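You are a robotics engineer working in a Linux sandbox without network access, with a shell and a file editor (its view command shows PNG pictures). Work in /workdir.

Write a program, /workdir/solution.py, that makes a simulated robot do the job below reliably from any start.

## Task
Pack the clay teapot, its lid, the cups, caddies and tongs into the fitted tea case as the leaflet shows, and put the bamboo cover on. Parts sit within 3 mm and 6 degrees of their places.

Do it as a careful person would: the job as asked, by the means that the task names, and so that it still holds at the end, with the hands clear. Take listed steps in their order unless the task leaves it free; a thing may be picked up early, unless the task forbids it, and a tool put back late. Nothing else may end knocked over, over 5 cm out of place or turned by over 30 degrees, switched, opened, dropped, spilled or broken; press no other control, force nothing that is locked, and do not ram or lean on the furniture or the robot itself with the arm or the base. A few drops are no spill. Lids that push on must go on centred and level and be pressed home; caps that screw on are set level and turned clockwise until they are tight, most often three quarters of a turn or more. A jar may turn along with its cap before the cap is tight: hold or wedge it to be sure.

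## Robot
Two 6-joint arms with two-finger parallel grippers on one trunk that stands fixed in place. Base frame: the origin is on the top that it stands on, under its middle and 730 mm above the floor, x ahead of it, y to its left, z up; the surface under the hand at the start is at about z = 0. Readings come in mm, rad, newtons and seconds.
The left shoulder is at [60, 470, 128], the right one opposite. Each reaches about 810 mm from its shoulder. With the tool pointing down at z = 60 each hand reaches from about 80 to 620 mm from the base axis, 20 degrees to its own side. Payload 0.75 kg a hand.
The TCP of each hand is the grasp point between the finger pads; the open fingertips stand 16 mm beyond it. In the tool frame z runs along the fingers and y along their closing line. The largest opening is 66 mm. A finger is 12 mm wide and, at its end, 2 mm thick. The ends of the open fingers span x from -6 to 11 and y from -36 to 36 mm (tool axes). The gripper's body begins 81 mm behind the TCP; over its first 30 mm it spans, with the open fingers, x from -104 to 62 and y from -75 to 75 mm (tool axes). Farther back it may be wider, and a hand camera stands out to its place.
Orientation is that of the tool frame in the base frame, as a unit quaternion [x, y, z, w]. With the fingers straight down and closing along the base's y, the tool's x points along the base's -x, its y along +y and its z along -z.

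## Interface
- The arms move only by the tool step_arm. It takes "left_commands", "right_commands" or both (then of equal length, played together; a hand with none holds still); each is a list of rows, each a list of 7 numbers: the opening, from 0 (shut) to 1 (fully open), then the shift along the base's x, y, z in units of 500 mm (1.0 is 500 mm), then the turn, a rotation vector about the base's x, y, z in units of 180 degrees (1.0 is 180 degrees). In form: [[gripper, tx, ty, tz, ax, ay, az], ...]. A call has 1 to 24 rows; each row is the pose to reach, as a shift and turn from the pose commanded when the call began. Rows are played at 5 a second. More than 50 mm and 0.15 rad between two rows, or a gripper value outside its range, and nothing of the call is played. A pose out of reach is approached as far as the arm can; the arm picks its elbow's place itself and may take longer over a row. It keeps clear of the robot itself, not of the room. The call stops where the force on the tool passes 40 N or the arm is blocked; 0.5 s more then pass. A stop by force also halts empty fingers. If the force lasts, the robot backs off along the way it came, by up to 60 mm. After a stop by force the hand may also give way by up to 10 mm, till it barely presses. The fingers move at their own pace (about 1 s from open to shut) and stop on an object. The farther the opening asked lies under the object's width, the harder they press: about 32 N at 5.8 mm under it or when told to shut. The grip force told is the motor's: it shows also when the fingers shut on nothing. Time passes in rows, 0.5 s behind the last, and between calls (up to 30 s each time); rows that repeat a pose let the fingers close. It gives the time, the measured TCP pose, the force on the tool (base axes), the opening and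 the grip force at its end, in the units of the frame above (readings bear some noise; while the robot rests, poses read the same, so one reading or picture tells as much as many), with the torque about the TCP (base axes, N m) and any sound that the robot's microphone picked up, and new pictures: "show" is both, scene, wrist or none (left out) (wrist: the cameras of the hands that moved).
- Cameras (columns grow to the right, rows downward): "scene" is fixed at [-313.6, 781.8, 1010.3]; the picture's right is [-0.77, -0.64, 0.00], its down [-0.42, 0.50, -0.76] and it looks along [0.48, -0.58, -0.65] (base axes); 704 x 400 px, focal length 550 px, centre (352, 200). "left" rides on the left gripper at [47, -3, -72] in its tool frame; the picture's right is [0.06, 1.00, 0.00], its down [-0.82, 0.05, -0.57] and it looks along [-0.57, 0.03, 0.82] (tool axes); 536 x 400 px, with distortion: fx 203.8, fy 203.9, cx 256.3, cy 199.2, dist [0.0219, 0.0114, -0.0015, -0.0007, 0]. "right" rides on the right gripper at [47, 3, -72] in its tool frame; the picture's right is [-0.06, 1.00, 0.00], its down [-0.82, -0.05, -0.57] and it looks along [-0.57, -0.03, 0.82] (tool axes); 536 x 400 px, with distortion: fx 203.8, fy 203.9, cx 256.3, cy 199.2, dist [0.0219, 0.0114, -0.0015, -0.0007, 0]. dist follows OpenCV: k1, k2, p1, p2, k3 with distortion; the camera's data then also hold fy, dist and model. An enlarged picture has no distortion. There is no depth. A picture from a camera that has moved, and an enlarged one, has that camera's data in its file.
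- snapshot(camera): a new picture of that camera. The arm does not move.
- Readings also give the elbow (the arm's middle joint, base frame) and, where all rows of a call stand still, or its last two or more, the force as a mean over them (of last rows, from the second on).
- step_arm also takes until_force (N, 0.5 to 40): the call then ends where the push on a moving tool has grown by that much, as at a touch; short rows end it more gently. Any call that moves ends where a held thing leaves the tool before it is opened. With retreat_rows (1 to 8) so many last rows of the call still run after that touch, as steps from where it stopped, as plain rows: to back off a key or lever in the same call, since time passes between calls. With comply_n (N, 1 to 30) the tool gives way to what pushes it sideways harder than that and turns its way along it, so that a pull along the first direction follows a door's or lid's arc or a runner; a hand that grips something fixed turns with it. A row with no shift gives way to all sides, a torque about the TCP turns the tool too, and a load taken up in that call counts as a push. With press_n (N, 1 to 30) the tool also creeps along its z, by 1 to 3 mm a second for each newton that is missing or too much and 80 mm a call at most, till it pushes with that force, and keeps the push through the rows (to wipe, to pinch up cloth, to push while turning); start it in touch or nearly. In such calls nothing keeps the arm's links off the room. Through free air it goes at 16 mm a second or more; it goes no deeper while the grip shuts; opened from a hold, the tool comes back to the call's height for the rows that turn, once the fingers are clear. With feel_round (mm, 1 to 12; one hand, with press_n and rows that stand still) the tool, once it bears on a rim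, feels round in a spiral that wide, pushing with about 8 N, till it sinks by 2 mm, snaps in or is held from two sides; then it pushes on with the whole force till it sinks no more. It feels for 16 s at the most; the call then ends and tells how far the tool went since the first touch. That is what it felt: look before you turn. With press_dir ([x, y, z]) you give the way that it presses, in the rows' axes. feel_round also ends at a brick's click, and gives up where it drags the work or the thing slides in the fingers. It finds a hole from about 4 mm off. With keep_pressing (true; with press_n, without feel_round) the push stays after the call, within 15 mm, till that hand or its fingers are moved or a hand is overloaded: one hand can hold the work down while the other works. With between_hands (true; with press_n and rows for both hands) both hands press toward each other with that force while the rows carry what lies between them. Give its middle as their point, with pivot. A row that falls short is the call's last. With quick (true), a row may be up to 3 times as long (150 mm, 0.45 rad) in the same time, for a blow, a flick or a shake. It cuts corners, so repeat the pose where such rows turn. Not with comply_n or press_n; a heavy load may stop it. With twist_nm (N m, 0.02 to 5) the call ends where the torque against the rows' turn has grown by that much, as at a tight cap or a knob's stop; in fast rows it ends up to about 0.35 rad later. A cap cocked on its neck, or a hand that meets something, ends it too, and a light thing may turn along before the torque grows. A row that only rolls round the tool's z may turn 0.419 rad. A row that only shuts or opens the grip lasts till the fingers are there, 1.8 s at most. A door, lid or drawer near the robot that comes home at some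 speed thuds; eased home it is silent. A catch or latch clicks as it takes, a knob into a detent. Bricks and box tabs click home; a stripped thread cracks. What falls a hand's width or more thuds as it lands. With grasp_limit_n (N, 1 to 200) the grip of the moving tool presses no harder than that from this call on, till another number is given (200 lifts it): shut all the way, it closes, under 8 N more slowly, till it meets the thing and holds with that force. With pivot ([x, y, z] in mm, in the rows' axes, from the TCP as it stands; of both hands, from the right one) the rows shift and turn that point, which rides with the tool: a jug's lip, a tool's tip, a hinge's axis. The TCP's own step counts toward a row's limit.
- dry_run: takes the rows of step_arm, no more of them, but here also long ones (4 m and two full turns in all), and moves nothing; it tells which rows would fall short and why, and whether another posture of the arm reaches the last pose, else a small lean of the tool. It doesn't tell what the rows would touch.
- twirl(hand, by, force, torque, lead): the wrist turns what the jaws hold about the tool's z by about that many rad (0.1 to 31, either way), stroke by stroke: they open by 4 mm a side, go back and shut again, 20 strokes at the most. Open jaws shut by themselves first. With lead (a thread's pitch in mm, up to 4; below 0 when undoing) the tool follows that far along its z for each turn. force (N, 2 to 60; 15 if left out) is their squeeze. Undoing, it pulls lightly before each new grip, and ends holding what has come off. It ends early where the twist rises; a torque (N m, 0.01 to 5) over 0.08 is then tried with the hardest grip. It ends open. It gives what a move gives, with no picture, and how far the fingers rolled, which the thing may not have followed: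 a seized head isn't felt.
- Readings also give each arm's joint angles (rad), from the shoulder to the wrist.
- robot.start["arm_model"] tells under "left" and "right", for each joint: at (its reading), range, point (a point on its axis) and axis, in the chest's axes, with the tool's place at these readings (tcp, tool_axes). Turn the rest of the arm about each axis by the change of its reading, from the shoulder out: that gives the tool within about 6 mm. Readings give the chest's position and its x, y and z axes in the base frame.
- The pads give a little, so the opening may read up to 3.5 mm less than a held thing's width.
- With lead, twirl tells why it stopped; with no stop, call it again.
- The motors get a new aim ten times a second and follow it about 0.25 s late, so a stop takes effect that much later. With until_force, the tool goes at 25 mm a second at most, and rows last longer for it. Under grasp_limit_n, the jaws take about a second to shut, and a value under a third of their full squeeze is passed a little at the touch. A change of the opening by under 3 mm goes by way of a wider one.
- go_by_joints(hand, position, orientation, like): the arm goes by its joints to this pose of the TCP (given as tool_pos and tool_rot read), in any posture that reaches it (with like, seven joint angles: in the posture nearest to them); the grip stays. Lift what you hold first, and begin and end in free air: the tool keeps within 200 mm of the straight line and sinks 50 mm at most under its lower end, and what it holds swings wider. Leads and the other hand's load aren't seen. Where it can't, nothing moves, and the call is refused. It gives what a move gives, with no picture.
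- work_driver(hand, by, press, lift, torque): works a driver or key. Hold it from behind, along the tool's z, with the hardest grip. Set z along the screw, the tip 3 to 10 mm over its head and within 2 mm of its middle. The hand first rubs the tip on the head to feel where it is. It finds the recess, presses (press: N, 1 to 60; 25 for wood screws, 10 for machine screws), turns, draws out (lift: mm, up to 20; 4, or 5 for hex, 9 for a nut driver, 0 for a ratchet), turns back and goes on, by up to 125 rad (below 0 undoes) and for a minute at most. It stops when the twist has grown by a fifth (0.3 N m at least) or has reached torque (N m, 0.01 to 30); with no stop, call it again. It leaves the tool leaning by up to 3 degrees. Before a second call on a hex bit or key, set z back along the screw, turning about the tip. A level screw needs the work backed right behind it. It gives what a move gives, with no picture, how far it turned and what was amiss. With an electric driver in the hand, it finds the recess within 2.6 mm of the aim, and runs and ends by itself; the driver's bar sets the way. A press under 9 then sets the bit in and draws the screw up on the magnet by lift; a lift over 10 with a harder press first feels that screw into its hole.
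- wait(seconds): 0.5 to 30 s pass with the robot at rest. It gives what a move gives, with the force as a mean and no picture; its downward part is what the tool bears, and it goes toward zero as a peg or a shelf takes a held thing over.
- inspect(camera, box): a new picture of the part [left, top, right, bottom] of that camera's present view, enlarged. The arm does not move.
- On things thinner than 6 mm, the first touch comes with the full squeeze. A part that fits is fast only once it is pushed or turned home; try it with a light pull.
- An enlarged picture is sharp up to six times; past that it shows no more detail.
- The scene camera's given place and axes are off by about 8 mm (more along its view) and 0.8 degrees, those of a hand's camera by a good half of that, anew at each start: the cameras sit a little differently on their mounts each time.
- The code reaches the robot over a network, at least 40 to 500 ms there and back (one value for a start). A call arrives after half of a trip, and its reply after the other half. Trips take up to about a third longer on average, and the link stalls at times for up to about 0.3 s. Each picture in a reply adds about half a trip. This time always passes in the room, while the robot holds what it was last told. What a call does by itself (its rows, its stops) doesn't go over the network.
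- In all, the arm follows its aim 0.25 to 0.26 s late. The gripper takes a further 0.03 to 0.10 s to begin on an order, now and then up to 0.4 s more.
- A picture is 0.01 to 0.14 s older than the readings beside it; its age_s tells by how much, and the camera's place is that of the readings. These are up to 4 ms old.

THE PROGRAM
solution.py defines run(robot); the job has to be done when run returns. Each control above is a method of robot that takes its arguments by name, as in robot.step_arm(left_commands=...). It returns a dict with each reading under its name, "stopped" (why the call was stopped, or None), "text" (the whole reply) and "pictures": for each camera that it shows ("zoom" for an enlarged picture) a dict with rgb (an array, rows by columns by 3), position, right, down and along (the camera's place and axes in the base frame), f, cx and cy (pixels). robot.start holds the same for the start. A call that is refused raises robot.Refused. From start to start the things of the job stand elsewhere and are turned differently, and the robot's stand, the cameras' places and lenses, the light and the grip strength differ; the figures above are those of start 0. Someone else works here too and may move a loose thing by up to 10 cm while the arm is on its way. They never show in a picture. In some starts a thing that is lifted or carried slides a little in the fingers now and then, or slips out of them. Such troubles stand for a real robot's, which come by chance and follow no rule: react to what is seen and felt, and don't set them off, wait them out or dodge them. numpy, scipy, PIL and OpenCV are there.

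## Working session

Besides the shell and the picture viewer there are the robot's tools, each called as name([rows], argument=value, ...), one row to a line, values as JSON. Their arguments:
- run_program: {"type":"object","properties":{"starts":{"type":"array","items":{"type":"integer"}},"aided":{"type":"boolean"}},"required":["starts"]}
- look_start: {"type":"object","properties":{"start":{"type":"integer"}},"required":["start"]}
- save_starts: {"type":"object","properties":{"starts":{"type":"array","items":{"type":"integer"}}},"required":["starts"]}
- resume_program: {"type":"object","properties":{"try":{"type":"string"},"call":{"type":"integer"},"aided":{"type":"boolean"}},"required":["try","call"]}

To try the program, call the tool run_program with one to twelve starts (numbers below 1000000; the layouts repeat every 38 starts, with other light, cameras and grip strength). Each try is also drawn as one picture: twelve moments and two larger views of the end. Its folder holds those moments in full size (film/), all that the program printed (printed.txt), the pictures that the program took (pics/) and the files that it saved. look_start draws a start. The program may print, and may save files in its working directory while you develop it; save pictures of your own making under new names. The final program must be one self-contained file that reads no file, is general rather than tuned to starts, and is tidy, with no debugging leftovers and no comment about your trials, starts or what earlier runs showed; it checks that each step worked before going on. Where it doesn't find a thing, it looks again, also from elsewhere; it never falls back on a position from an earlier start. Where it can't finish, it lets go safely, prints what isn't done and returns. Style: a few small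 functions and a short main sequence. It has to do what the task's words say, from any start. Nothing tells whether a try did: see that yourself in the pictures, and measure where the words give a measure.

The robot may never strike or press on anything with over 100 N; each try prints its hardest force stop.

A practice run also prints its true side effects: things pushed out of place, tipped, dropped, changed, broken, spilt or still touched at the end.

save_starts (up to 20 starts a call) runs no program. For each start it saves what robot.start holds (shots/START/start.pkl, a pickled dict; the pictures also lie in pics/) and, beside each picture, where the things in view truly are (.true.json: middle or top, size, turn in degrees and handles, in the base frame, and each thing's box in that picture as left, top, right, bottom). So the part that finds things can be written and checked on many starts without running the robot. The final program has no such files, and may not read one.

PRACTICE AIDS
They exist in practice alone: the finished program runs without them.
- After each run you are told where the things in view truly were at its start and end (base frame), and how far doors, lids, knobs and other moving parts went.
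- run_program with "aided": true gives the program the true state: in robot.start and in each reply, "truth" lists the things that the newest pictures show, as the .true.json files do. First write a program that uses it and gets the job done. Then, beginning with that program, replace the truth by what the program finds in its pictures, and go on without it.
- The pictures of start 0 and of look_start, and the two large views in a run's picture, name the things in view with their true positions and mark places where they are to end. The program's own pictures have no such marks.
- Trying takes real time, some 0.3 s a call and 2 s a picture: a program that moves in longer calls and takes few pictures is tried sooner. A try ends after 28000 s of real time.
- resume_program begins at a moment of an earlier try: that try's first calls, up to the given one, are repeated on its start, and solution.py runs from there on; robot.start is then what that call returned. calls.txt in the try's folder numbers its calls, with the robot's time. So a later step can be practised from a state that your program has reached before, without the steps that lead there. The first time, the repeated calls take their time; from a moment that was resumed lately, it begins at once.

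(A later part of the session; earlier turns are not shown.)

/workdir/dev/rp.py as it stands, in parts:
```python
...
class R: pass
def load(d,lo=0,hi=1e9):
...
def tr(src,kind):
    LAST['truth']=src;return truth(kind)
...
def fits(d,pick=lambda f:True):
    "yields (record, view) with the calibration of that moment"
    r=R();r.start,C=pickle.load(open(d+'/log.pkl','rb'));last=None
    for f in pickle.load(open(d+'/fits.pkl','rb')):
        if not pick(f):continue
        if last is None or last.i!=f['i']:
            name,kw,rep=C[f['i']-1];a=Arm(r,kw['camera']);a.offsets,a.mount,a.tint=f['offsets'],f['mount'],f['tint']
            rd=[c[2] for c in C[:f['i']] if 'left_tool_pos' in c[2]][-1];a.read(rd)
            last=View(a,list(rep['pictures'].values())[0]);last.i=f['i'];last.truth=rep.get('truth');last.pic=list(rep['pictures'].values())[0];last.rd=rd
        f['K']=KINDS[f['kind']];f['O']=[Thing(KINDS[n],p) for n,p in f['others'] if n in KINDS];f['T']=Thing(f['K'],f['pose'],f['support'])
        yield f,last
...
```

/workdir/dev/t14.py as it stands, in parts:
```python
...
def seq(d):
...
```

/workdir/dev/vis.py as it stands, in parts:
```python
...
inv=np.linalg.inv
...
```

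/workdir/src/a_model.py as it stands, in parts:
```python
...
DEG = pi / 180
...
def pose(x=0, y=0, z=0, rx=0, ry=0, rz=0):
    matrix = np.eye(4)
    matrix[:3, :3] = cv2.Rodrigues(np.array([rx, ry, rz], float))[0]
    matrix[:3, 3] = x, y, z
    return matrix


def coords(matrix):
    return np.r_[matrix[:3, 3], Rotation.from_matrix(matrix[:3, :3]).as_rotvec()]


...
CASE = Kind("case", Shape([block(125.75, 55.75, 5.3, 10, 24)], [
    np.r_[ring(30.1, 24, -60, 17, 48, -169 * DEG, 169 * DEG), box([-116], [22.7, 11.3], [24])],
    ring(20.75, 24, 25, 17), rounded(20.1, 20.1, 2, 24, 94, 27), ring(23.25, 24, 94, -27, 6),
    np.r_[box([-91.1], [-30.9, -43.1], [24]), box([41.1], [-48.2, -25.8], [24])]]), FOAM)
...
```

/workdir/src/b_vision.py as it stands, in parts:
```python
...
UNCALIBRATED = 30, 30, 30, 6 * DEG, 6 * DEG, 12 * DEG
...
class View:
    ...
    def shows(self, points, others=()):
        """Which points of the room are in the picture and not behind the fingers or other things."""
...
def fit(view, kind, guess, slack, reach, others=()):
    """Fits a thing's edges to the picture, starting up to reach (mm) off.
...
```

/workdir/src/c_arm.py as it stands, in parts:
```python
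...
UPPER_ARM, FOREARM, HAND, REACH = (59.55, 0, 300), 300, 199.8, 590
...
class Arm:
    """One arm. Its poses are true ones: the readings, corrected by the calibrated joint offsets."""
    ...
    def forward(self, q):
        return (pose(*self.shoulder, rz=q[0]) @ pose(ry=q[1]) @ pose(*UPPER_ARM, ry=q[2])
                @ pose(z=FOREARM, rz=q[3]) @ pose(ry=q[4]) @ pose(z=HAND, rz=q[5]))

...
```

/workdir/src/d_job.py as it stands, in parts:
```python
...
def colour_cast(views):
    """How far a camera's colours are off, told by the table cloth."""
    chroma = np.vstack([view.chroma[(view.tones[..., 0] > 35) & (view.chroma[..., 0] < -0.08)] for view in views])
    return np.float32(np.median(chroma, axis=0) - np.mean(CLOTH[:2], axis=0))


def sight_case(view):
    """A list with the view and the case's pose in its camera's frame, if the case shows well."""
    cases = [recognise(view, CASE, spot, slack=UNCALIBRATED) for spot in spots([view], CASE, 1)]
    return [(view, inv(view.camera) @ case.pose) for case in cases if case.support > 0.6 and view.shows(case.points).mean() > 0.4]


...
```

run_program(starts=[0,4,5,7,8,10,15,20], aided=true)

```text
start 0: the program ran to its end; ended at 926 s after 470 calls; force stops 0; side effects: none; picture: runs/010_start0/film.png
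truly, at the start (base frame, mm): fitted tea case middle [324.0, 24.0, 12.0], turned -91.0 degrees; bamboo tongs middle [123.0, -189.0, 9.0], turned -99.0 degrees; clay teapot middle [132.0, -3.0, 30.0], turned -67.0 degrees; clay lid middle [344.0, 242.0, 13.0], turned -128.0 degrees; celadon cup middle [459.0, -107.0, 19.0], turned 0.0 degrees; celadon cup middle [400.0, -399.0, 19.0], turned 33.0 degrees; celadon cup middle [212.0, -365.0, 19.0], turned 44.0 degrees; celadon cup middle [376.0, -181.0, 19.0], turned 173.0 degrees; square caddy middle [266.0, -284.0, 31.0], turned 160.0 degrees; six-sided caddy middle [359.0, -281.0, 31.0], turned 176.0 degrees; bamboo cover middle [574.0, 288.0, 56.0], turned -80.0 degrees; leaflet middle [643.0, -100.0, 133.0], turned -93.0 degrees
truly, at the end (base frame, mm): fitted tea case middle [324.0, 25.0, 12.0], turned -91.0 degrees; bamboo cover middle [323.0, 24.0, 66.0], turned -92.0 degrees
teapot: the teapot is not where it should be
cup: the fingers are blocked
cup: it does not sit right
cup: it does not sit right
cover: it does not sit right
cover: it does not sit right
470 calls 1461 s 174 cpu 7 troubles

start 4: the program ran to its end; ended at 484 s after 293 calls; force stops 0; side effects: none; picture: runs/010_start4/film.png
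truly, at the start (base frame, mm): fitted tea case middle [353.0, -35.0, 12.0], turned -96.0 degrees; bamboo tongs middle [500.0, -296.0, 9.0], turned 85.0 degrees; clay teapot middle [177.0, 223.0, 30.0], turned 50.0 degrees; clay lid middle [361.0, 211.0, 13.0], turned 44.0 degrees; celadon cup middle [159.0, -67.0, 19.0], turned 88.0 degrees; celadon cup middle [391.0, -301.0, 19.0], turned -49.0 degrees; celadon cup middle [160.0, -154.0, 19.0], turned 26.0 degrees; celadon cup middle [88.0, -317.0, 19.0], turned 163.0 degrees; square caddy middle [33.0, -204.0, 31.0], turned -98.0 degrees; six-sided caddy middle [488.0, -138.0, 31.0], turned -119.0 degrees; bamboo cover middle [581.0, 283.0, 56.0], turned 48.0 degrees; leaflet middle [644.0, -162.0, 133.0], turned -90.0 degrees
truly, at the end (base frame, mm): fitted tea case middle [353.0, -35.0, 12.0], turned -96.0 degrees; bamboo tongs middle [319.0, -7.0, 25.0], turned -97.0 degrees; clay teapot middle [377.0, 23.0, 40.0], turned -97.0 degrees; clay lid middle [377.0, 22.0, 76.0], turned 46.0 degrees; celadon cup middle [367.0, -62.0, 29.0], turned 72.0 degrees; celadon cup middle [367.0, -61.0, 53.0], turned -55.0 degrees; celadon cup middle [366.0, -61.0, 41.0], turned 27.0 degrees; celadon cup middle [88.0, -317.0, 19.0], turned 163.0 degrees; square caddy middle [33.0, -204.0, 31.0], turned -98.0 degrees; six-sided caddy middle [488.0, -138.0, 31.0], turned -119.0 degrees; bamboo cover middle [581.0, 283.0, 56.0], turned 48.0 degrees
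cup: the cup is not where it should be
cup: the fingers are blocked
cup: the fingers are blocked
cup: the fingers are blocked
cup: the fingers are blocked
cup: the fingers are blocked
cup: the fingers are blocked
Stopped, as the cup cannot be packed. Not in place: cup, square caddy, six-sided caddy, cover
293 calls 969 s 168 cpu 8 troubles

start 5: the program ran to its end; ended at 758 s after 534 calls; force stops 0; side effects: none; picture: runs/010_start5/film.png
truly, at the start (base frame, mm): fitted tea case middle [315.0, 100.0, 12.0], turned -90.0 degrees; bamboo tongs middle [168.0, 62.0, 9.0], turned -108.0 degrees; clay teapot middle [213.0, 361.0, 30.0], turned 7.0 degrees; clay lid middle [176.0, 253.0, 13.0], turned -164.0 degrees; celadon cup middle [156.0, -56.0, 19.0], turned -66.0 degrees; celadon cup middle [248.0, -251.0, 19.0], turned -64.0 degrees; celadon cup middle [399.0, -286.0, 19.0], turned 119.0 degrees; celadon cup middle [265.0, -136.0, 19.0], turned 166.0 degrees; square caddy middle [449.0, 77.0, 31.0], turned 116.0 degrees; six-sided caddy middle [461.0, -2.0, 31.0], turned -41.0 degrees; bamboo cover middle [525.0, 394.0, 56.0], turned -30.0 degrees; leaflet middle [625.0, -38.0, 133.0], turned -90.0 degrees
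truly, at the end (base frame, mm): fitted tea case middle [314.0, 101.0, 12.0], turned -90.0 degrees; bamboo cover middle [313.0, 101.0, 66.0], turned -90.0 degrees
tongs: it does not sit right
tongs: it does not sit right
cover: it does not sit right
cover: it does not sit right
cover: it does not sit right
cover: it does not sit right
cover: it does not sit right
cover: it does not sit right
Stopped, as the cover cannot be packed. Not in place: cover
534 calls 1422 s 170 cpu 9 troubles

start 7: the program ran to its end; ended at 740 s after 503 calls; force stops 0; side effects: none; picture: runs/010_start7/film.png
truly, at the start (base frame, mm): fitted tea case middle [256.0, -33.0, 12.0], turned -86.0 degrees; bamboo tongs middle [398.0, 76.0, 9.0], turned -53.0 degrees; clay teapot middle [185.0, 368.0, 30.0], turned 12.0 degrees; clay lid middle [246.0, 192.0, 13.0], turned -165.0 degrees; celadon cup middle [197.0, -259.0, 19.0], turned 7.0 degrees; celadon cup middle [40.0, -112.0, 19.0], turned -157.0 degrees; celadon cup middle [94.0, -220.0, 19.0], turned -173.0 degrees; celadon cup middle [297.0, -362.0, 19.0], turned -157.0 degrees; square caddy middle [151.0, -366.0, 31.0], turned 74.0 degrees; six-sided caddy middle [331.0, -241.0, 31.0], turned 136.0 degrees; bamboo cover middle [463.0, 371.0, 56.0], turned -110.0 degrees; leaflet middle [566.0, -132.0, 133.0], turned -92.0 degrees
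truly, at the end (base frame, mm): fitted tea case middle [256.0, -33.0, 12.0], turned -85.0 degrees; bamboo tongs middle [216.0, -11.0, 25.0], turned -86.0 degrees; clay teapot middle [268.0, 29.0, 40.0], turned -86.0 degrees; clay lid middle [268.0, 28.0, 76.0], turned -162.0 degrees; celadon cup middle [274.0, -56.0, 41.0], turned 3.0 degrees; celadon cup middle [275.0, -56.0, 29.0], turned -138.0 degrees; celadon cup middle [274.0, -57.0, 53.0], turned -129.0 degrees; celadon cup middle [274.0, -56.0, 65.0], turned -159.0 degrees; square caddy middle [290.0, -124.0, 41.0], turned 95.0 degrees; bamboo cover middle [256.0, -33.0, 66.0], turned -86.0 degrees
tongs: it does not sit right
tongs: it does not sit right
tongs: it does not sit right
tongs: it does not sit right
cup: the fingers do not hold it
cup: the fingers do not hold it
cup: the fingers do not hold it
503 calls 1318 s 180 cpu 7 troubles

start 8: the program ran to its end; ended at 390 s after 157 calls; force stops 0; side effects: none; picture: runs/010_start8/film.png
truly, at the start (base frame, mm): fitted tea case middle [339.0, -59.0, 12.0], turned -85.0 degrees; bamboo tongs middle [462.0, -73.0, 9.0], turned -86.0 degrees; clay teapot middle [240.0, 274.0, 30.0], turned 28.0 degrees; clay lid middle [175.0, 99.0, 13.0], turned 165.0 degrees; celadon cup middle [193.0, -77.0, 19.0], turned 24.0 degrees; celadon cup middle [421.0, -276.0, 19.0], turned 96.0 degrees; celadon cup middle [153.0, -298.0, 19.0], turned -146.0 degrees; celadon cup middle [206.0, -432.0, 19.0], turned 84.0 degrees; square caddy middle [72.0, -284.0, 31.0], turned 106.0 degrees; six-sided caddy middle [357.0, -398.0, 31.0], turned 169.0 degrees; bamboo cover middle [522.0, 194.0, 56.0], turned 7.0 degrees; leaflet middle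 [646.0, -139.0, 133.0], turned -90.0 degrees
truly, at the end (base frame, mm): fitted tea case middle [339.0, -59.0, 12.0], turned -85.0 degrees; bamboo tongs middle [301.0, -37.0, 25.0], turned -85.0 degrees; clay teapot middle [240.0, 274.0, 30.0], turned 28.0 degrees; celadon cup middle [193.0, -77.0, 19.0], turned 24.0 degrees; celadon cup middle [421.0, -276.0, 19.0], turned 96.0 degrees; celadon cup middle [153.0, -298.0, 19.0], turned -146.0 degrees; celadon cup middle [206.0, -432.0, 19.0], turned 84.0 degrees; square caddy middle [72.0, -284.0, 31.0], turned 106.0 degrees; six-sided caddy middle [357.0, -398.0, 31.0], turned 169.0 degrees; bamboo cover middle [522.0, 194.0, 56.0], turned 7.0 degrees
teapot: the teapot is not where it should be
teapot: the teapot is not where it should be
teapot: the teapot is not where it should be
teapot: the teapot is not where it should be
teapot: the teapot is not where it should be
teapot: the teapot is not where it should be
Stopped, as the teapot cannot be packed. Not in place: teapot, lid, cup, cup, cup, cup, square caddy, six-sided caddy, cover
157 calls 800 s 176 cpu 7 troubles

start 10: the program ran to its end; ended at 506 s after 324 calls; force stops 0; side effects: none; picture: runs/010_start10/film.png
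truly, at the start (base frame, mm): fitted tea case middle [315.0, 0.0, 12.0], turned -90.0 degrees; bamboo tongs middle [462.0, 97.0, 9.0], turned -146.0 degrees; clay teapot middle [97.0, 207.0, 30.0], turned 83.0 degrees; clay lid middle [535.0, 253.0, 13.0], turned 177.0 degrees; celadon cup middle [164.0, -170.0, 19.0], turned 138.0 degrees; celadon cup middle [213.0, -357.0, 19.0], turned -143.0 degrees; celadon cup middle [163.0, 75.0, 19.0], turned 126.0 degrees; celadon cup middle [450.0, -174.0, 19.0], turned -25.0 degrees; square caddy middle [357.0, -189.0, 31.0], turned -28.0 degrees; six-sided caddy middle [384.0, -380.0, 31.0], turned -34.0 degrees; bamboo cover middle [469.0, 395.0, 56.0], turned -14.0 degrees; leaflet middle [630.0, -191.0, 133.0], turned -89.0 degrees
truly, at the end (base frame, mm): fitted tea case middle [315.0, 0.0, 12.0], turned -90.0 degrees; bamboo cover middle [314.0, -1.0, 66.0], turned -90.0 degrees
324 calls 1012 s 152 cpu 0 troubles

start 15: the program ran to its end; ended at 683 s after 409 calls; force stops 0; side effects: none; picture: runs/010_start15/film.png
truly, at the start (base frame, mm): fitted tea case middle [322.0, -51.0, 12.0], turned 90.0 degrees; bamboo tongs middle [352.0, 195.0, 9.0], turned -119.0 degrees; clay teapot middle [213.0, 154.0, 30.0], turned 168.0 degrees; clay lid middle [451.0, -11.0, 13.0], turned -5.0 degrees; celadon cup middle [448.0, -197.0, 19.0], turned 86.0 degrees; celadon cup middle [70.0, -86.0, 19.0], turned 3.0 degrees; celadon cup middle [330.0, -274.0, 19.0], turned -171.0 degrees; celadon cup middle [55.0, -190.0, 19.0], turned 54.0 degrees; square caddy middle [212.0, -28.0, 31.0], turned -21.0 degrees; six-sided caddy middle [452.0, -96.0, 31.0], turned -17.0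 degrees; bamboo cover middle [543.0, 315.0, 56.0], turned -50.0 degrees; leaflet middle [644.0, -198.0, 133.0], turned -89.0 degrees
truly, at the end (base frame, mm): fitted tea case middle [322.0, -51.0, 12.0], turned 90.0 degrees; bamboo cover middle [321.0, -52.0, 66.0], turned -90.0 degrees
square caddy: it does not go in
six-sided caddy: the fingers do not hold it
409 calls 1274 s 165 cpu 2 troubles

start 20: the program ran to its end; ended at 738 s after 525 calls; force stops 0; side effects: none; picture: runs/010_start20/film.png
truly, at the start (base frame, mm): fitted tea case middle [324.0, -20.0, 12.0], turned 94.0 degrees; bamboo tongs middle [459.0, -111.0, 9.0], turned 59.0 degrees; clay teapot middle [123.0, 149.0, 30.0], turned 89.0 degrees; clay lid middle [255.0, 230.0, 13.0], turned -25.0 degrees; celadon cup middle [200.0, -39.0, 19.0], turned -86.0 degrees; celadon cup middle [227.0, -405.0, 19.0], turned -116.0 degrees; celadon cup middle [108.0, -262.0, 19.0], turned 98.0 degrees; celadon cup middle [150.0, -137.0, 19.0], turned 20.0 degrees; square caddy middle [376.0, -444.0, 31.0], turned 111.0 degrees; six-sided caddy middle [331.0, -301.0, 31.0], turned -42.0 degrees; bamboo cover middle [566.0, 224.0, 56.0], turned 91.0 degrees; leaflet middle [631.0, -203.0, 133.0], turned -94.0 degrees
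truly, at the end (base frame, mm): fitted tea case middle [324.0, -20.0, 12.0], turned 94.0 degrees; bamboo cover middle [323.0, -21.0, 66.0], turned 94.0 degrees
tongs: the tongs is not where it should be
cup: it does not sit right
cover: it does not sit right
cover: it does not sit right
cover: it does not sit right
cover: it does not sit right
cover: it does not sit right
cover: it does not sit right
Stopped, as the cover cannot be packed. Not in place: cover
525 calls 1401 s 171 cpu 9 troubles
```

```bash
cd /workdir && for d in runs/010_*; do echo "== $d"; grep misses $d/notes.txt | tail -1 | cut -c1-200; grep -B1 HELPED $d/notes.txt | grep -v '^--' | cut -c1-120; grep FOUND $d/notes.txt | head -13 | sed -E 's/.*FOUND ([a-z]{3})[a-z -]* ([0-9.]+).*/\1 \2/' | tr '\n' ' '; echo; done; grep -h "REPLY\|REFUSED" runs/010_*/notes.txt | cut -c1-250 | head
```

```text
== runs/010_start0
58 misses [3.7 3.5 1.1 3.2 3.1 1.2 2.9 3.4 1.6 3.7 1.2 2.4 4.2 2.5 2.2 2.5 3.3 2.5 2.  2.2 3.4] [322.17  25.04  -1.6 ]
lea 0.58 cov 0.85 lea 0.86 cov 0.86 tea 0.65 lid 0.88 cup 0.83 cup 0.69 cup 0.65 cup 0.64 six 0.84 squ 0.51 ton 0.67 
== runs/010_start10
58 misses [1.9 2.9 2.1 1.8 8.9 3.7 4.  3.1 2.3 0.8 1.9 1.7 2.3 3.6 1.8 2.5 2.3 1.5 3.  1.7 1.5 1. ] [317.22  -1.02  -1.57]
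lea 0.68 cov 0.82 lea 0.79 cov 0.82 tea 0.59 lid 0.88 cup 0.68 cup 0.61 cup 0.60 cup 0.57 six 0.82 squ 0.43 ton 0.83 
== runs/010_start15
58 misses [2.7 1.4 1.9 1.4 3.8 3.3 4.5 3.  2.7 0.9 2.3 1.8 2.1 1.8 1.6 2.2 1.1 1.2 1.6 1.6 1.5 0.7] [319.9  -51.39   1.57]
lea 0.75 cov 0.87 lea 0.80 cov 0.87 tea 0.84 lid 0.87 cup 0.73 cup 0.67 cup 0.64 cup 0.62 six 0.94 squ 0.50 ton 0.72 
== runs/010_start20
58 misses [2.1 3.8 2.8 1.6 7.8 1.8 1.1 1.4 2.3 2.2 2.5 2.  1.2 2.8 1.7 3.9 0.9 1.6 0.9 3.3 2.1 1.8] [323.13 -23.67   1.63]
lea 0.75 cov 0.87 lea 0.77 cov 0.85 tea 0.67 lid 0.90 cup 0.91 cup 0.88 cup 0.87 cup 0.84 six 0.84 squ 0.52 ton 0.80 
== runs/010_start4
58 misses [2.6 1.6 1.5 2.6 1.6 1.2 2.5 2.2 1.5 1.  1.6 1.1 1.8 2.  1.4 0.7 1.5 0.7 1.  0.6 1. ] [347.83 -39.13  -1.7 ]
lea 0.74 cov 0.83 lea 0.78 cov 0.83 tea 0.69 lid 0.89 cup 0.77 cup 0.77 cup 0.73 cup 0.60 six 0.94 squ 0.59 ton 0.70 
== runs/010_start5
58 misses [2.4 2.6 2.4 2.4 2.2 1.3 2.1 3.5 1.5 2.1 1.2 0.9 1.3 1.1 3.8 2.  1.1 1.2 2.5 1.6 1.1] [311.63  97.76  -1.59]
lea 0.65 cov 0.89 lea 0.63 cov 0.86 tea 0.71 lid 0.84 cup 0.96 cup 0.89 cup 0.77 cup 0.74 six 0.94 squ 0.46 ton 0.67 
== runs/010_start7
58 misses [1.4 3.4 4.3 3.1 5.4 3.5 2.3 1.7 2.  2.2 2.  2.  0.8 3.9 2.5 1.9 1.6 2.1 2.  2.9] [256.06 -35.13  -1.5 ]
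58 FOUND leaflet 0.73 [575. -65. 133.] (-67.4 6.9 0.2 | 0.0 0.1 179.6)
58 HELPED leaflet [ 566.  -132.   132.5] tilt 0
lea 0.72 cov 0.87 lea 0.73 cov 0.87 tea 0.72 lid 0.88 cup 0.70 cup 0.67 cup 0.65 cup 0.64 six 0.87 squ 0.54 ton 0.90 
== runs/010_start8
58 misses [2.1 1.2 2.4 4.3 2.  1.2 2.2 2.9 1.  2.1 2.3 1.5 2.2 1.6 3.2 1.  0.7 0.8 2.5 0.5 0.9] [342.5  -66.39  -1.51]
58 FOUND teapot 0.69 [256. 271.  30.] (12.4 -10.0 -0.4 | 0.1 0.1 -2.1)
58 HELPED teapot [239.96 273.98  30.  ] tilt 0
58 FOUND square caddy 0.33 [  62. -271.   31.] (15.4 6.0 -0.1 | -0.0 0.0 -90.8)
58 HELPED square caddy [  72. -284.   31.] tilt 0
96 FOUND teapot 0.52 [261. 274.  29.] (18.8 -9.6 -0.6 | -0.3 -0.0 -1.8)
96 HELPED teapot [239.96 273.98  30.  ] tilt 0
108 FOUND teapot 0.67 [256. 274.  29.] (13.9 -7.5 -1.2 | 0.0 -0.1 -1.7)
108 HELPED teapot [239.96 273.98  30.  ] tilt 0
120 FOUND teapot 0.66 [256. 274.  29.] (14.0 -7.5 -1.4 | 0.0 -0.1 -1.6)
120 HELPED teapot [239.96 273.98  30.  ] tilt 0
132 FOUND teapot 0.66 [260. 274.  29.] (18.0 -9.5 -0.5 | -0.2 -0.0 -1.8)
132 HELPED teapot [239.96 273.98  30.  ] tilt 0
144 FOUND teapot 0.65 [256. 273.  29.] (13.7 -8.2 -1.3 | 0.0 -0.1 -1.7)
144 HELPED teapot [239.96 273.98  30.  ] tilt 0
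156 FOUND teapot 0.65 [256. 273.  29.] (14.2 -8.1 -1.4 | -0.0 -0.1 -1.6)
156 HELPED teapot [239.96 273.98  30.  ] tilt 0
lea 0.75 cov 0.87 lea 0.73 cov 0.86 tea 0.69 lid 0.85 cup 0.87 cup 0.71 cup 0.69 cup 0.67 six 0.89 squ 0.33 ton 0.82 
211 REPLY step_arm None ["right hand out of reach, approached as far as the arm can: row 3 (row 3: the arm would meet the robot's body; short by 4.0 mm and 0.0 rad)", "right joints allow a turn about the tool's z of: [4.887, -1.222]"]
223 REPLY step_arm None ["right hand out of reach, approached as far as the arm can: row 4 (row 4: the arm would meet the robot's body; short by 4.0 mm and 0.0 rad)", "right joints allow a turn about the tool's z of: [4.887, -1.047]"]
339 REPLY step_arm stopped in row 4 (right hand): the held thing left the tool; the commanded pose is now the measured one ["right joints allow a turn about the tool's z of: [2.967, -2.967]", 'stopped in row 4 (right hand): the held thing left the to
235 REPLY step_arm None ["right hand out of reach, approached as far as the arm can: row 4 (row 4: the arm would meet the robot's body; short by 7.0 mm and 0.0 rad)", "right joints allow a turn about the tool's z of: [0.0, -2.094]"]
245 REPLY step_arm None ["right hand out of reach, approached as far as the arm can: row 4 (row 4: the arm would meet the robot's body; short by 9.0 mm and 0.017 rad)", "right joints allow a turn about the tool's z of: [0.349, -2.443]"]
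255 REPLY step_arm None ["right hand out of reach, approached as far as the arm can: row 3 (row 3: the arm would meet the robot's body; short by 11.0 mm and 0.017 rad)", "right joints allow a turn about the tool's z of: [0.524, -2.269]"]
265 REPLY step_arm None ["right hand out of reach, approached as far as the arm can: row 3 (row 3: the arm would meet the robot's body; short by 12.0 mm and 0.0 rad)", "right joints allow a turn about the tool's z of: [0.524, -2.967]"]
277 REPLY step_arm None ["right hand out of reach, approached as far as the arm can: row 2 (row 2: the arm would meet the robot's body; short by 3.0 mm and 0.017 rad)", "right joints allow a turn about the tool's z of: [0.0, -0.873]"]
287 REPLY step_arm None ["right hand out of reach, approached as far as the arm can: row 3 (row 3: the arm would meet the robot's body; short by 11.0 mm and 0.017 rad)", "right joints allow a turn about the tool's z of: [0.524, -2.269]"]
315 REPLY step_arm stopped in row 7 (right hand): the held thing left the tool; the commanded pose is now the measured one ["right joints allow a turn about the tool's z of: [3.142, -2.793]", 'stopped in row 7 (right hand): the held thing left the to
```

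```bash
cd /workdir && n() { awk -v a=$2 -v b=$3 '$1>=a && $1<=b' runs/010_start$1/notes.txt | cut -c1-${4:-190}; }; grep -n "PLAN\|TROUBLE" runs/010_start7/notes.txt | sed -n 12,24p | cut -c1-170; n 7 311 326; echo; n 15 336 350;  grep -h PLAN runs/010_start4/notes.txt | tail -6 | cut -c1-100; n 0 204 225 | grep PLAN
```

```text
217:252 PLAN cup 0.94 right lean -10.00 [ 1.59  0.09  2.11  0.12  0.79 -0.58] [ 1.02  0.44  1.54  0.19  1.14 -1.49]
244:279 PLAN cup 0.82 right lean -10.00 [ 0.88 -0.18  2.43  0.23  0.86 -1.49] [ 1.02  0.4   1.56  0.18  1.12 -1.21]
271:305 PLAN cup 0.65 right lean -10.00 [ 1.47 -0.24  2.5  -0.04  0.71  0.19] [ 1.07  0.33  1.62  0.06  1.02 -0.34]
281:315 TROUBLE the fingers do not hold it ['insert', 'travel', 'follow', 'play']
284:325 PLAN cup 0.65 right lean -10.00 [ 1.35 -0.27  2.52 -0.02  0.71  0.1 ] [ 1.07  0.33  1.62  0.06  1.02 -0.34]
294:336 TROUBLE the fingers do not hold it ['insert', 'travel', 'follow', 'play']
297:346 PLAN cup 0.70 right lean -10.00 [ 1.3   0.08  2.14 -0.2   0.85  1.16] [ 1.07  0.33  1.62  0.06  1.02 -0.34]
324:373 PLAN cup 0.65 right lean -10.00 [ 0.31 -0.18  2.43  0.21  0.81 -1.22] [ 1.07  0.32  1.61  0.06  1.05 -0.33]
333:382 TROUBLE the fingers do not hold it ['take', 'glide', 'follow', 'play']
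336:392 PLAN cup 0.65 right lean -10.00 [ 0.33 -0.18  2.44  0.22  0.82 -1.25] [ 1.07  0.32  1.61  0.06  1.05 -0.33]
363:418 PLAN square caddy 1.40 right lean 10.00 [ 0.95 -0.44  2.61 -0.06  1.14 -0.3 ] [ 1.04  0.39  1.59 -0.1   1.31 -0.57]
390:444 PLAN six-sided caddy 0.87 right lean -10.00 [ 0.74  0.05  2.13 -0.11  0.82  0.54] [ 1.14  0.12  1.98 -0.12  0.9   0.62]
417:470 PLAN cover 1.14 left lean -20.00 [-0.1   0.3   1.59 -0.34  1.34  1.92] [-1.16  0.44  1.35 -0.13  1.02  0.39]
311  see cup 0.85 (-0.8 -0.1 -0.3 | -0.1 0.1 0.6)
312   glide take 46.64 (0.1 -0.5 -0.0 | 0.2 -0.0 0.5) [1.1, 1.1, 5.8]
313   shut 53.70
314   glide take 85.39 (-2.0 0.4 -3.1 | -0.5 -0.7 -0.3) [-1.1, 1.6, -8.8]
315 REPLY step_arm stopped in row 7 (right hand): the held thing left the tool; the commanded pose is now the measured one ["right joints allow a turn about the tool's z of: [3.142, -2.793]"
315 TROUBLE the fingers do not hold it ['insert', 'travel', 'follow', 'play']
317   glide back_off 181.16 (-0.4 0.3 -10.6 | 0.4 -2.1 -0.1) [1.0, 1.0, -7.4]
325 FOUND cup 0.85 [ 115. -232.   19.] (0.8 0.9 -0.5 | 0.0 -0.0 172.7)
325 PLAN cup 0.65 right lean -10.00 [ 1.35 -0.27  2.52 -0.02  0.71  0.1 ] [ 1.07  0.33  1.62  0.06  1.02 -0.34]

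336  see six-sided caddy 0.96 (-1.1 -0.5 -0.5 | -0.1 0.3 -0.4)
337   glide take 60.46 (0.7 0.3 1.5 | -0.0 -0.3 0.2) [1.9, 1.0, 5.1]
338   shut 37.10
339 REPLY step_arm stopped in row 4 (right hand): the held thing left the tool; the commanded pose is now the measured one ["right joints allow a turn about the tool's z of: [2.967, -2.967]"
339 TROUBLE the fingers do not hold it ['take', 'glide', 'follow', 'play']
341   glide back_off 143.17 (-4.8 1.3 -4.9 | -0.3 -0.8 -0.2) [0.9, 0.8, -6.2]
349 FOUND six-sided caddy 0.95 [449. -95.  30.] (-1.0 2.2 -1.1 | 0.1 -0.1 59.2)
349 PLAN six-sided caddy 2.63 right lean -20.00 [ 0.77  0.49  1.48 -0.02  0.82  0.04] [ 1.13  0.69  1.1  -0.22  1.07  0.69]
230 PLAN cup 1.05 right lean -10.00 [ 1.67 -0.51  2.71 -0.22  0.95  1.64] [ 0.91  0.45  1.4   0.05  
240 PLAN cup 1.11 right lean -10.00 [ 1.64 -0.49  2.69 -0.21  0.97  1.8 ] [ 0.91  0.45  1.4   0.05  
250 PLAN cup 1.10 right lean -10.00 [ 1.65 -0.5   2.7  -0.21  0.96  1.73] [ 0.91  0.45  1.4   0.05  
260 PLAN cup 1.11 right lean -10.00 [ 1.64 -0.49  2.7  -0.21  0.97  1.81] [ 0.91  0.45  1.4   0.05  
270 PLAN cup 1.09 right lean -10.00 [ 1.23 -0.44  2.66  0.19  1.   -2.13] [ 0.88  0.48  1.35  0.13  
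282 PLAN cup 1.10 right lean -10.00 [ 1.65 -0.5   2.7  -0.21  0.96  1.73] [ 0.91  0.45  1.4   0.05  
204 PLAN cup 0.82 right lean -20.00 [ 0.24 -0.4   2.67  0.45  0.91 -1.81] [ 0.97  0.52  1.36  0.23  0.98 -0.67]
216 PLAN cup 0.82 right lean -20.00 [ 0.24 -0.38  2.65  0.44  0.93 -1.88] [ 0.97  0.52  1.36  0.23  0.98 -0.67]
```

```bash
cd /workdir && grep CHECK runs/010_*/notes.txt | sed -E 's/runs.010_start//; s/.notes.txt//; s/CHECK //; s/\([^)]*\) miss//; s/ caddy//' | sort -s -k2,2 | cut -c1-110 | grep -v " cup \| teapot\| lid" | head -70
```

```text
0:406 cover 0.68  (-6.4 4.4 -0.1 | 1.1 0.8 -1.0) TRUE(1.0 1.0 0.0 yaw 180 tilt 0)
0:437 cover 0.69  (-6.3 5.1 -0.9 | 1.1 0.7 -0.4) TRUE(-0.0 1.0 0.0 yaw 180 tilt 0)
0:468 cover 0.61  (-0.3 0.3 3.3 | 0.3 -0.6 -0.1) TRUE(-1.0 1.0 0.0 yaw 179 tilt 0)
10:322 cover 0.64  (-0.7 0.1 1.8 | 0.3 -0.2 -0.3) TRUE(-1.0 1.0 0.0 yaw 180 tilt 0)
15:407 cover 0.65  (-0.1 -0.6 0.8 | 0.3 -0.2 -0.5) TRUE(-1.0 1.0 0.0 yaw -180 tilt 0)
20:368 cover 0.66  (0.0 -1.3 3.3 | 0.2 -0.5 -0.4) TRUE(1.1 0.9 0.0 yaw 0 tilt 0)
20:399 cover 0.78  (5.8 -1.7 0.4 | 0.1 -3.7 -0.1) TRUE(-6.0 0.4 0.0 yaw 0 tilt 3)
20:430 cover 0.71  (11.1 4.7 -1.4 | 0.8 -1.2 1.3) TRUE(-0.9 1.1 0.0 yaw 0 tilt 0)
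20:461 cover 0.68  (10.1 5.0 1.6 | 1.1 -0.7 1.2) TRUE(-0.9 1.1 0.0 yaw 0 tilt 0)
20:492 cover 0.69  (9.2 4.7 0.3 | 1.0 -0.9 1.1) TRUE(-0.9 1.1 0.0 yaw 0 tilt 0)
20:523 cover 0.66  (8.3 3.7 -1.2 | 1.0 -1.2 1.6) TRUE(-0.9 1.1 0.0 yaw 0 tilt 0)
5:377 cover 0.58  (0.4 -4.7 -5.8 | 0.0 0.4 -0.3) TRUE(1.0 1.0 0.0 yaw 180 tilt 0)
5:408 cover 0.59  (-6.4 1.0 -3.3 | 0.5 0.9 -0.9) TRUE(1.0 1.0 0.0 yaw 180 tilt 0)
5:439 cover 0.57  (0.7 -5.2 -6.4 | -0.1 0.3 -0.1) TRUE(1.0 1.0 0.0 yaw 180 tilt 0)
5:470 cover 0.59  (-5.9 0.5 -3.8 | 0.5 0.7 -0.7) TRUE(2.0 1.0 0.0 yaw 180 tilt 0)
5:501 cover 0.61  (-4.0 -2.3 -4.6 | 0.4 0.3 -0.3) TRUE(0.0 1.0 0.0 yaw 180 tilt 0)
5:532 cover 0.62  (-4.2 -1.3 -6.0 | 0.4 0.5 0.1) TRUE(0.0 1.0 0.0 yaw 180 tilt 0)
7:501 cover 0.60  (-0.0 -0.3 0.8 | 0.4 -0.3 -0.5) TRUE(0.0 0.0 0.0 yaw 179 tilt 0)
0:375 six-sided 0.73  (-0.8 0.9 0.3 | 0.3 0.9 0.5) TRUE(-0.1 0.6 0.0 yaw -179 tilt 0)
10:291 six-sided 0.73  (-1.6 0.4 1.0 | -0.2 1.2 -0.7) TRUE(0.5 0.9 0.0 yaw -60 tilt 0)
15:376 six-sided 0.71  (0.5 0.4 -0.9 | 0.1 0.8 0.6) TRUE(0.5 0.9 0.0 yaw -59 tilt 0)
20:336 six-sided 1.00  (0.5 -0.2 -1.6 | 0.0 1.0 -0.0) TRUE(1.3 0.8 0.0 yaw -60 tilt 0)
5:346 six-sided 0.75  (0.5 -1.1 -0.1 | -0.3 0.4 -0.1) TRUE(1.4 -0.4 0.0 yaw -60 tilt 0)
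7:470 six-sided 0.77  (-1.7 0.4 0.6 | 0.5 1.5 0.6) TRUE(-1.1 0.7 0.0 yaw 121 tilt 0)
0:349 square 0.43  (-0.0 -0.2 -0.0 | 0.4 -0.8 0.7) TRUE(-0.5 0.3 0.0 yaw 90 tilt 0)
10:265 square 0.47  (-0.4 0.4 0.5 | -0.2 -0.4 0.7) TRUE(-1.0 1.0 0.0 yaw -90 tilt 0)
15:329 square 0.58  (-0.6 0.5 -0.6 | -0.3 0.0 -1.2) TRUE(-1.0 1.0 0.0 yaw -91 tilt 0)
20:310 square 0.68  (0.5 -0.4 -0.5 | 0.0 0.3 0.1) TRUE(0.5 0.1 0.0 yaw 90 tilt 0)
5:319 square 0.42  (1.0 -2.2 0.4 | -2.2 -1.1 -0.7) TRUE(0.0 -1.0 0.0 yaw 89 tilt 0)
7:444 square 0.87  (0.5 0.0 0.4 | 0.1 -0.6 0.1) TRUE(0.4 1.1 0.0 yaw 0 tilt 0)
0:83 tongs 0.75  (-0.6 0.7 0.4 | -0.8 -0.2 0.1) TRUE(-1.4 1.5 0.0 yaw 0 tilt 0)
10:82 tongs 0.79  (0.1 0.7 -0.5 | -1.4 -0.0 -0.2) TRUE(-0.0 1.0 0.0 yaw 0 tilt 0)
15:82 tongs 0.77  (0.2 0.7 -1.0 | 1.4 0.1 -0.0) TRUE(1.0 0.0 0.0 yaw 0 tilt 0)
20:100 tongs 0.91  (0.5 -0.9 1.2 | 0.6 1.3 -0.0) TRUE(0.3 -1.4 0.0 yaw 0 tilt 0)
4:84 tongs 0.75  (0.5 -0.6 -0.0 | -0.6 -0.2 -0.3) TRUE(0.7 0.3 0.0 yaw -1 tilt 0)
5:83 tongs 0.91  (1.4 -0.3 3.6 | -0.4 0.5 -0.4) TRUE(0.0 0.0 0.0 yaw 0 tilt 0)
5:110 tongs 0.90  (1.4 0.2 3.2 | -0.2 -0.2 -0.6) TRUE(1.0 1.0 0.0 yaw 0 tilt 0)
5:137 tongs 0.91  (0.3 0.4 3.4 | 0.3 0.2 -0.4) TRUE(0.0 1.0 0.0 yaw 0 tilt 0)
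7:83 tongs 0.92  (0.3 -0.6 3.4 | -0.2 0.1 0.0) TRUE(0.3 -0.4 0.0 yaw 1 tilt 0)
7:110 tongs 0.92  (1.4 0.6 3.2 | 0.3 0.1 0.1) TRUE(1.4 0.6 0.0 yaw 1 tilt 0)
7:137 tongs 0.91  (1.2 0.3 3.7 | 0.1 -0.4 0.1) TRUE(0.4 0.6 0.0 yaw 1 tilt 0)
7:164 tongs 0.92  (-0.1 -1.3 4.0 | -0.5 0.2 -0.1) TRUE(0.3 -1.4 0.0 yaw 0 tilt 0)
7:202 tongs 0.91  (-0.0 -1.0 3.7 | 0.5 1.0 -0.2) TRUE(-0.4 -0.9 0.0 yaw -1 tilt 0)
8:83 tongs 0.75  (-0.5 0.7 0.9 | -0.7 -0.3 0.1) TRUE(-0.2 1.1 0.0 yaw 0 tilt 0)
```

```bash
cd /workdir && for s in 0 5 7 10 15 20; do echo == $s; awk '/PLAN cover/{n++} n==1' runs/010_start$s/notes.txt | grep -v "glide take\|shut\|line_up\|release\|back_off\|TROUBLE\|CHECK" | sed -E 's/ see cover ([0-9.]+) \([^)]*\) miss/\1/; s/  glide lower [0-9.]*//' | sed -n '4,9p;14p' | cut -c1-110; done;  awk '/PLAN cover/{n++} n==2' runs/010_start20/notes.txt | cut -c1-130
```

```text
== 0
382  see cover 0.62 (0.2 -0.6 -0.5 | -0.0 0.0 -0.0)
387  see case 0.76 (1.9 -0.8 0.1 | 0.0 0.1 -0.1)
389 0.73 (-1.5 -0.9 92.4 | 0.5 -0.8 -0.3) TRUE(-2.0 2.0 91.0 yaw 180 tilt 1)
391 0.72 (1.4 0.7 78.3 | 0.3 -0.5 -0.1) TRUE(1.9 3.0 78.0 yaw 180 tilt 1)
393 0.69 (-0.7 0.2 28.9 | 0.7 -0.4 0.1) TRUE(1.0 2.0 30.0 yaw 180 tilt 1)
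395 0.75 (0.8 -1.7 17.7 | -0.1 -0.4 0.0) TRUE(3.0 1.1 19.0 yaw 180 tilt 1)
401  (0.3 0.4 0.0 | -0.1 -0.2 0.1) [-1.8, 1.2, -0.1]
== 5
353  see cover 0.64 (1.1 0.1 0.6 | 0.2 0.4 0.0)
358  see case 0.74 (1.3 -0.4 -1.4 | -0.1 -0.2 0.0)
360 0.75 (-2.7 -0.7 95.3 | -0.1 -0.6 0.1) TRUE(-2.0 2.0 96.0 yaw 180 tilt 1)
362 0.73 (-0.1 1.8 79.5 | 0.6 -0.7 0.3) TRUE(1.0 4.0 80.0 yaw 180 tilt 1)
364 0.77 (-0.4 -0.6 29.6 | 0.3 -0.3 0.2) TRUE(2.0 2.0 32.0 yaw 180 tilt 1)
366 0.74 (0.0 -0.2 18.2 | 0.2 -0.2 -0.1) TRUE(3.0 2.0 21.0 yaw 180 tilt 0)
372  (0.3 0.7 0.4 | -0.1 -0.1 0.0) [4.0, -4.2, 2.7]
== 7
477  see cover 0.66 (1.9 0.5 0.2 | 0.2 0.3 0.1)
482  see case 0.65 (1.0 1.9 -0.7 | -0.1 0.0 -0.3)
484 0.75 (0.8 -3.5 91.9 | 0.7 -1.2 -0.8) TRUE(-1.1 -0.9 89.0 yaw 179 tilt 1)
486 0.75 (0.5 1.6 75.3 | 0.5 -1.1 0.0) TRUE(-0.7 3.1 73.0 yaw 180 tilt 1)
488 0.75 (1.3 3.0 30.9 | 0.4 -0.7 -0.2) TRUE(0.4 5.0 30.0 yaw 179 tilt 1)
490 0.74 (1.3 0.9 20.5 | 0.2 -0.3 -0.1) TRUE(0.3 3.0 20.0 yaw 180 tilt 0)
496  (0.4 0.2 0.8 | 0.1 0.1 0.2) [7.3, -17.6, -3.6]
== 10
298  see cover 0.65 (0.3 -0.5 -0.1 | -0.0 0.0 0.0)
303  see case 0.73 (0.9 0.8 0.3 | 0.1 0.0 -0.1)
305 0.68 (2.2 -3.4 94.1 | 0.4 -1.0 -0.3) TRUE(-0.0 -1.0 91.0 yaw 180 tilt 1)
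307 0.69 (1.0 0.9 77.6 | 0.7 -1.3 -0.2) TRUE(-1.0 2.0 73.0 yaw 180 tilt 2)
309 0.72 (-0.0 3.1 30.3 | 0.9 -0.8 -0.2) TRUE(-2.0 4.0 28.0 yaw 180 tilt 1)
311 0.72 (2.3 0.3 16.4 | 0.1 -0.8 0.0) TRUE(1.0 2.0 14.0 yaw 180 tilt 1)
317  (-0.0 0.7 -1.2 | -0.1 -0.1 0.1) [11.9, -17.8, -0.9]
== 15
383  see cover 0.61 (-0.1 0.0 -0.3 | -0.2 0.0 0.1)
388  see case 0.67 (-4.1 -0.2 -0.9 | -0.0 0.2 -0.1)
390 0.74 (0.1 -3.7 92.3 | 0.2 -0.8 -0.0) TRUE(-2.0 -1.0 91.0 yaw -179 tilt 1)
392 0.77 (0.8 0.5 70.2 | 0.6 -1.5 -0.2) TRUE(-1.0 2.0 66.0 yaw -180 tilt 2)
394 0.75 (0.2 3.1 18.1 | 0.7 -1.0 -0.4) TRUE(-1.0 4.0 16.0 yaw -180 tilt 1)
396 0.75 (2.0 -0.6 12.3 | 0.3 -0.2 -0.1) TRUE(1.0 1.0 12.0 yaw -180 tilt 0)
402  (-0.3 1.1 -1.2 | -0.4 0.2 0.3) [10.7, -15.9, -0.8]
== 20
344  see cover 0.67 (1.3 -0.1 -0.6 | 0.1 -0.2 0.1)
349  see case 0.72 (1.1 -1.0 -0.0 | -0.1 -0.0 0.0)
351 0.75 (0.5 -2.3 91.7 | -0.2 -0.5 -0.4) TRUE(2.0 -0.1 90.0 yaw 0 tilt 0)
353 0.76 (2.2 0.9 78.9 | 0.4 -0.9 0.2) TRUE(3.3 3.8 76.0 yaw 0 tilt 1)
355 0.74 (0.5 1.6 32.2 | 0.2 -0.5 -0.1) TRUE(2.3 3.9 29.0 yaw 0 tilt 0)
357 0.77 (0.6 -0.2 20.9 | -0.0 -0.2 -0.3) TRUE(2.1 1.9 18.0 yaw 0 tilt 0)
363  (-0.5 0.6 -0.1 | -0.1 -0.1 0.2) [2.9, -1.0, 4.6]
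368 PLAN cover 1.02 right lean -20.00 [ 0.95  0.4   1.41  0.26  1.07 -0.77] [ 0.96  0.4   1.41  0.25  1.07 -0.77]
371  see cover 0.74 (0.2 1.8 -5.0 | -0.1 0.5 0.5)
372   glide take 157.77 (0.6 -0.6 -0.0 | -0.0 -0.1 0.1) [3.2, 3.9, 6.8]
373  see cover 0.70 (0.4 1.4 -0.2 | -0.0 -0.1 -0.2)
374   glide take 129.43 (-0.1 -0.5 0.7 | 0.1 0.2 -0.3) [2.1, 2.3, 5.2]
375  see cover 0.59 (-0.4 -0.0 0.8 | 0.1 0.1 0.0)
376   glide take 120.81 (0.3 -1.0 1.5 | 0.0 -0.1 0.0) [2.4, 2.5, 5.5]
377   shut 15.70
378   glide take 158.96 (3.9 0.4 5.1 | -0.2 1.0 -0.2) [-0.2, -1.4, -12.2]
380  see case 0.49 (-2.3 0.2 0.3 | 0.0 -0.0 0.1)
382  see cover 0.74 (5.0 -4.0 -3.6 | -0.3 -0.9 0.6) miss (2.6 -5.6 92.6 | -0.1 -0.2 0.5) TRUE(-3.1 -1.8 97.0 yaw 0 tilt 0)
383   glide line_up 208.04 (1.9 -0.6 1.3 | -0.1 -0.0 -0.2) [13.0, 17.8, 3.1]
384  see cover 0.76 (0.2 -0.3 0.5 | 0.1 0.1 -0.2) miss (-1.0 -0.8 82.6 | 0.1 0.1 0.0) TRUE(-6.8 2.5 85.0 yaw 0 tilt 1)
385   glide line_up 157.54 (1.1 0.0 2.3 | -0.3 0.7 0.2) [3.6, 3.3, 3.4]
386  see cover 0.73 (1.4 1.2 -0.1 | 0.0 -0.1 -0.2) miss (-0.2 2.1 31.3 | 0.4 0.6 -0.2) TRUE(-6.8 3.5 33.0 yaw 0 tilt 1)
387   glide line_up 145.60 (2.0 0.3 1.9 | -0.3 0.0 0.0) [11.5, 16.8, -1.4]
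388  see cover 0.74 (0.7 0.1 -0.7 | 0.0 0.0 0.1) miss (-0.6 1.0 18.8 | 0.3 0.1 0.2) TRUE(-7.8 2.6 22.0 yaw 0 tilt 1)
389   glide line_up 142.31 (0.5 -0.5 -0.0 | 0.1 -0.1 0.2) [11.6, 16.0, -0.7]
390   glide lower 138.31 (0.6 0.5 1.5 | 0.0 0.2 -0.2) [1.9, 2.2, 4.5]
391   glide lower 135.51 (0.2 0.1 0.6 | -0.2 0.1 -0.3) [2.2, 3.3, 3.7]
392   glide lower 132.71 (-1.1 -0.4 -0.9 | -0.1 -0.0 -0.1) [2.9, 3.1, 4.1]
393   glide lower 129.91 (-0.7 -0.3 -2.1 | 0.2 -0.0 0.0) [12.2, 15.9, 0.0]
394   glide lower 127.11 (0.2 -0.8 -1.7 | 0.1 -0.5 0.0) [0.3, -0.2, 3.4]
395   glide lower 124.31 (0.3 -1.2 -1.9 | 0.0 -0.1 0.3) [-1.1, -5.2, 5.6]
397   glide release 186.80 (-1.8 1.0 -4.5 | 0.3 -0.2 0.1) [-1.9, -0.9, -8.0]
399 CHECK cover 0.78 (6.5 -0.6 -1.3 | 0.0 -3.6 0.2) miss (5.8 -1.7 0.4 | 0.1 -3.7 -0.1) TRUE(-6.0 0.4 0.0 yaw 0 tilt 3)
399 TROUBLE it does not sit right ['run', 'run', 'pack', 'check']
```

```bash
cd /workdir && sed -i "s/f\['T'\]=Thing(f\['K'\],f\['pose'\],f\['support'\])/f['T']=Thing(f['K'],f['pose'],f['support']);f['G']=Thing(f['K'],f['guess'])/" dev/rp.py && cat > dev/t17.py <<'E'
from t14 import *
out={}
for d in sys.argv[2:]:
    p,V,C=load(d,0,58)
    for a in p.arms:a.tint=colour_cast([v for v in V if v.arm is a])
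    X=np.vstack(seq(d));X=X[np.argsort(X[:,0])];lag=lambda i:X[X[:,0]<i][-1,16:22]
    rows=[dict(i=v.i,side=v.arm.side,q=v.joints,local=l,lag=lag(v.i),load='',true=tr(v.truth,CASE)[0].pose) for v in V for _,l in sight_case(v)]
    F=pickle.load(open(d+'/fits.pkl','rb'))
    for f,v in fits(d,lambda f:f['kind']=='case' and 'watch_case' not in f['by']):
        t=fit(v,CASE,f['pose'],UNCALIBRATED,2,f['O'])
        if t.support>.6 and v.shows(t.points,f['O']).mean()>.25:
            rows.append(dict(i=v.i,side=v.arm.side,q=v.joints,local=inv(v.camera)@t.pose,lag=lag(v.i),true=tr(v.truth,CASE)[0].pose,load=[g['kind'] for g in F if g['i']==v.i][0] if 'line_up' in f['by'] else ''))
    out[d]=rows,{a.side:a.given_mount for a in p.arms}
pickle.dump(out,open(sys.argv[1],'wb'))
E
export OMP_NUM_THREADS=1; (python3 dev/t17.py dev/s1.pkl runs/010_start{0,4,5,7} & python3 dev/t17.py dev/s2.pkl runs/010_start{8,10,15,20}; wait)
cat > dev/t18.py <<'E'
from rp import *
D={**pickle.load(open('dev/s1.pkl','rb')),**pickle.load(open('dev/s2.pkl','rb'))}
r=R();r.start=pickle.load(open('shots/0/start.pkl','rb'));A={s:Arm(r,s) for s in('left','right')}
def levers(a,q):
    T=a.forward(q);u=np.array([np.cos(q[0]),np.sin(q[0]),0]);tip=(T[:3,3]-a.shoulder)@u;wr=tip-HAND*T[:3,2]@u;el=59.55*np.cos(q[1])+300*np.sin(q[1]);h=wr+.4*(tip-wr)
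    return np.array([0,(h+.5*(el+wr)+.5*el)/1000,(h-el+.5*(wr-el))/1000,0,(h-wr)/1000,0])
for d,(rows,M) in D.items():
  for side,a in A.items():
    Rw=[x for x in rows if x['side']==side and not x['load']]
    def res(v):
        c=Rw[0]['true']@pose(v[12]*.4,v[13]*.4,0,0,0,v[14]*.006);m=M[side]@pose(*v[6:9]*6,*v[9:12]*.008);E=[]
        for x in Rw:
            q=x['q']+v[:6]*.06+levers(a,x['q'])*np.r_[0,v[15],v[16],0,v[17]*3,0]*.03-np.tanh((x['lag']-[0,-23,-7,0,-1,0])/3)*v[18]*.002*np.r_[1,0,0,1,0,1]
            l=x['local'].copy();l[:3,3]*=1+.005*v[19]
            E.append(coords(inv(c)@pose(*a.shoulder+v[20:23]*2,*v[23:25]*.005)@pose(*-a.shoulder)@a.forward(q)@m@l)/norm(l[:3,3])*230/[.4,.4,.6,.003,.003,.002])
        return np.array(E)
    t=''
    for n in(15,18,20,25):
        s=least_squares(lambda v:np.r_[res(np.r_[v,np.zeros(25-n)]).ravel(),v],np.zeros(n),loss='soft_l1',f_scale=3,max_nfev=12);t+=' %.0f'%s.cost
        if n==20:b=s.x
    print(d[14:],side[0],len(Rw),t,(b[:6]*.06/DEG).round(1),(b[6:9]*6).round(1),b[15:].round(1))
E
python3 dev/t18.py
```

```text
0 l 12  52 48 41 31 [-1.5  1.4 -1.1  4.4  0.4 -3.8] [-3.1  2.  -4.9] [-0.4  0.2 -0.1 -0.8  0. ]
0 r 16  47 43 41 37 [ 0.   0.7 -0.7 -1.   1.6 -2.9] [0.8 1.  1.9] [-0.2 -0.1 -0.3 -0.3 -0.4]
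4 l 13  17 15 12 11 [ 0.2 -0.5  0.2 -1.3 -1.2  0.1] [ 3.8 -1.8 -4.2] [ 0.1  0.4 -0.3 -0.1 -1. ]
4 r 14  56 46 45 34 [-1.7  1.3 -1.4  1.6  4.   0.4] [ 5.  -2.2  1.3] [-0.4  0.1  0.6 -0.4  0.3]
5 l 18  48 46 40 39 [-0.2 -0.3  0.3  0.  -1.   5. ] [ 3.3  1.3 -1.4] [ 0.1 -0.  -0.4 -0.4 -0.5]
5 r 14  33 32 32 29 [-1.7  0.3 -0.2  2.1  4.1 -2.2] [ 0.8 -0.4 -7.8] [-0.1 -0.5  0.5 -0.1 -0.1]
7 l 17  60 58 50 31 [-0.1 -1.2  0.1 -2.  -2.   0.9] [ 1.7 -1.8 -2.7] [ 0.2  0.6 -0.4  0.1 -1.2]
7 r 15  68 67 61 60 [-1.2 -0.4 -0.3  2.4  1.1  0.1] [ 1.4  0.6 -6.2] [ 0.   1.   0.  -0.2 -1.3]
8 l 10  63 51 47 23 [-2.  -1.6  1.6  1.  -6.2  1.7] [-0.  -1.1 -5.6] [ 0.4  0.3 -1.2 -0.  -1.4]
8 r 12  36 35 34 25 [-1.7  0.4  0.   2.9  1.9  4.3] [ 3.1 -2.2  4.7] [-0.2 -0.3  0.  -0.3 -0. ]
10 l 14  39 34 29 23 [ 1.7 -1.5  1.1 -5.1 -1.   2.1] [ 3.1 -3.3  8.4] [ 0.2  0.1 -0.4 -0.4 -0.7]
10 r 14  71 67 59 55 [-0.4  0.1 -0.   1.3  0.1  2.5] [-1.3  3.6 -4.2] [ 0.  -0.1 -0.4 -0.4 -1.2]
15 l 13  16 15 14 12 [ 0.1 -0.4  0.1 -0.7 -0.4  1.1] [-4.8  0.4  0.7] [ 0.1  0.1 -0.1 -0.3  0.3]
15 r 15  46 45 44 31 [-1.2  0.  -0.2  2.4  1.2  0.2] [ 1.9 -1.8  2.9] [-0.1  0.1 -0.3 -0.2 -0.1]
20 l 14  39 38 36 30 [ 0.4 -0.3  0.3 -2.  -1.   1.7] [ 0.4  2.4 -4.2] [ 0.1 -0.3 -0.1  0.4 -0.5]
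20 r 17  64 58 58 51 [ 0.4  1.1 -1.  -2.2  1.7  0.3] [-4.6 -6.2  1.2] [-0.2  0.   0.6  0.2 -0. ]
```

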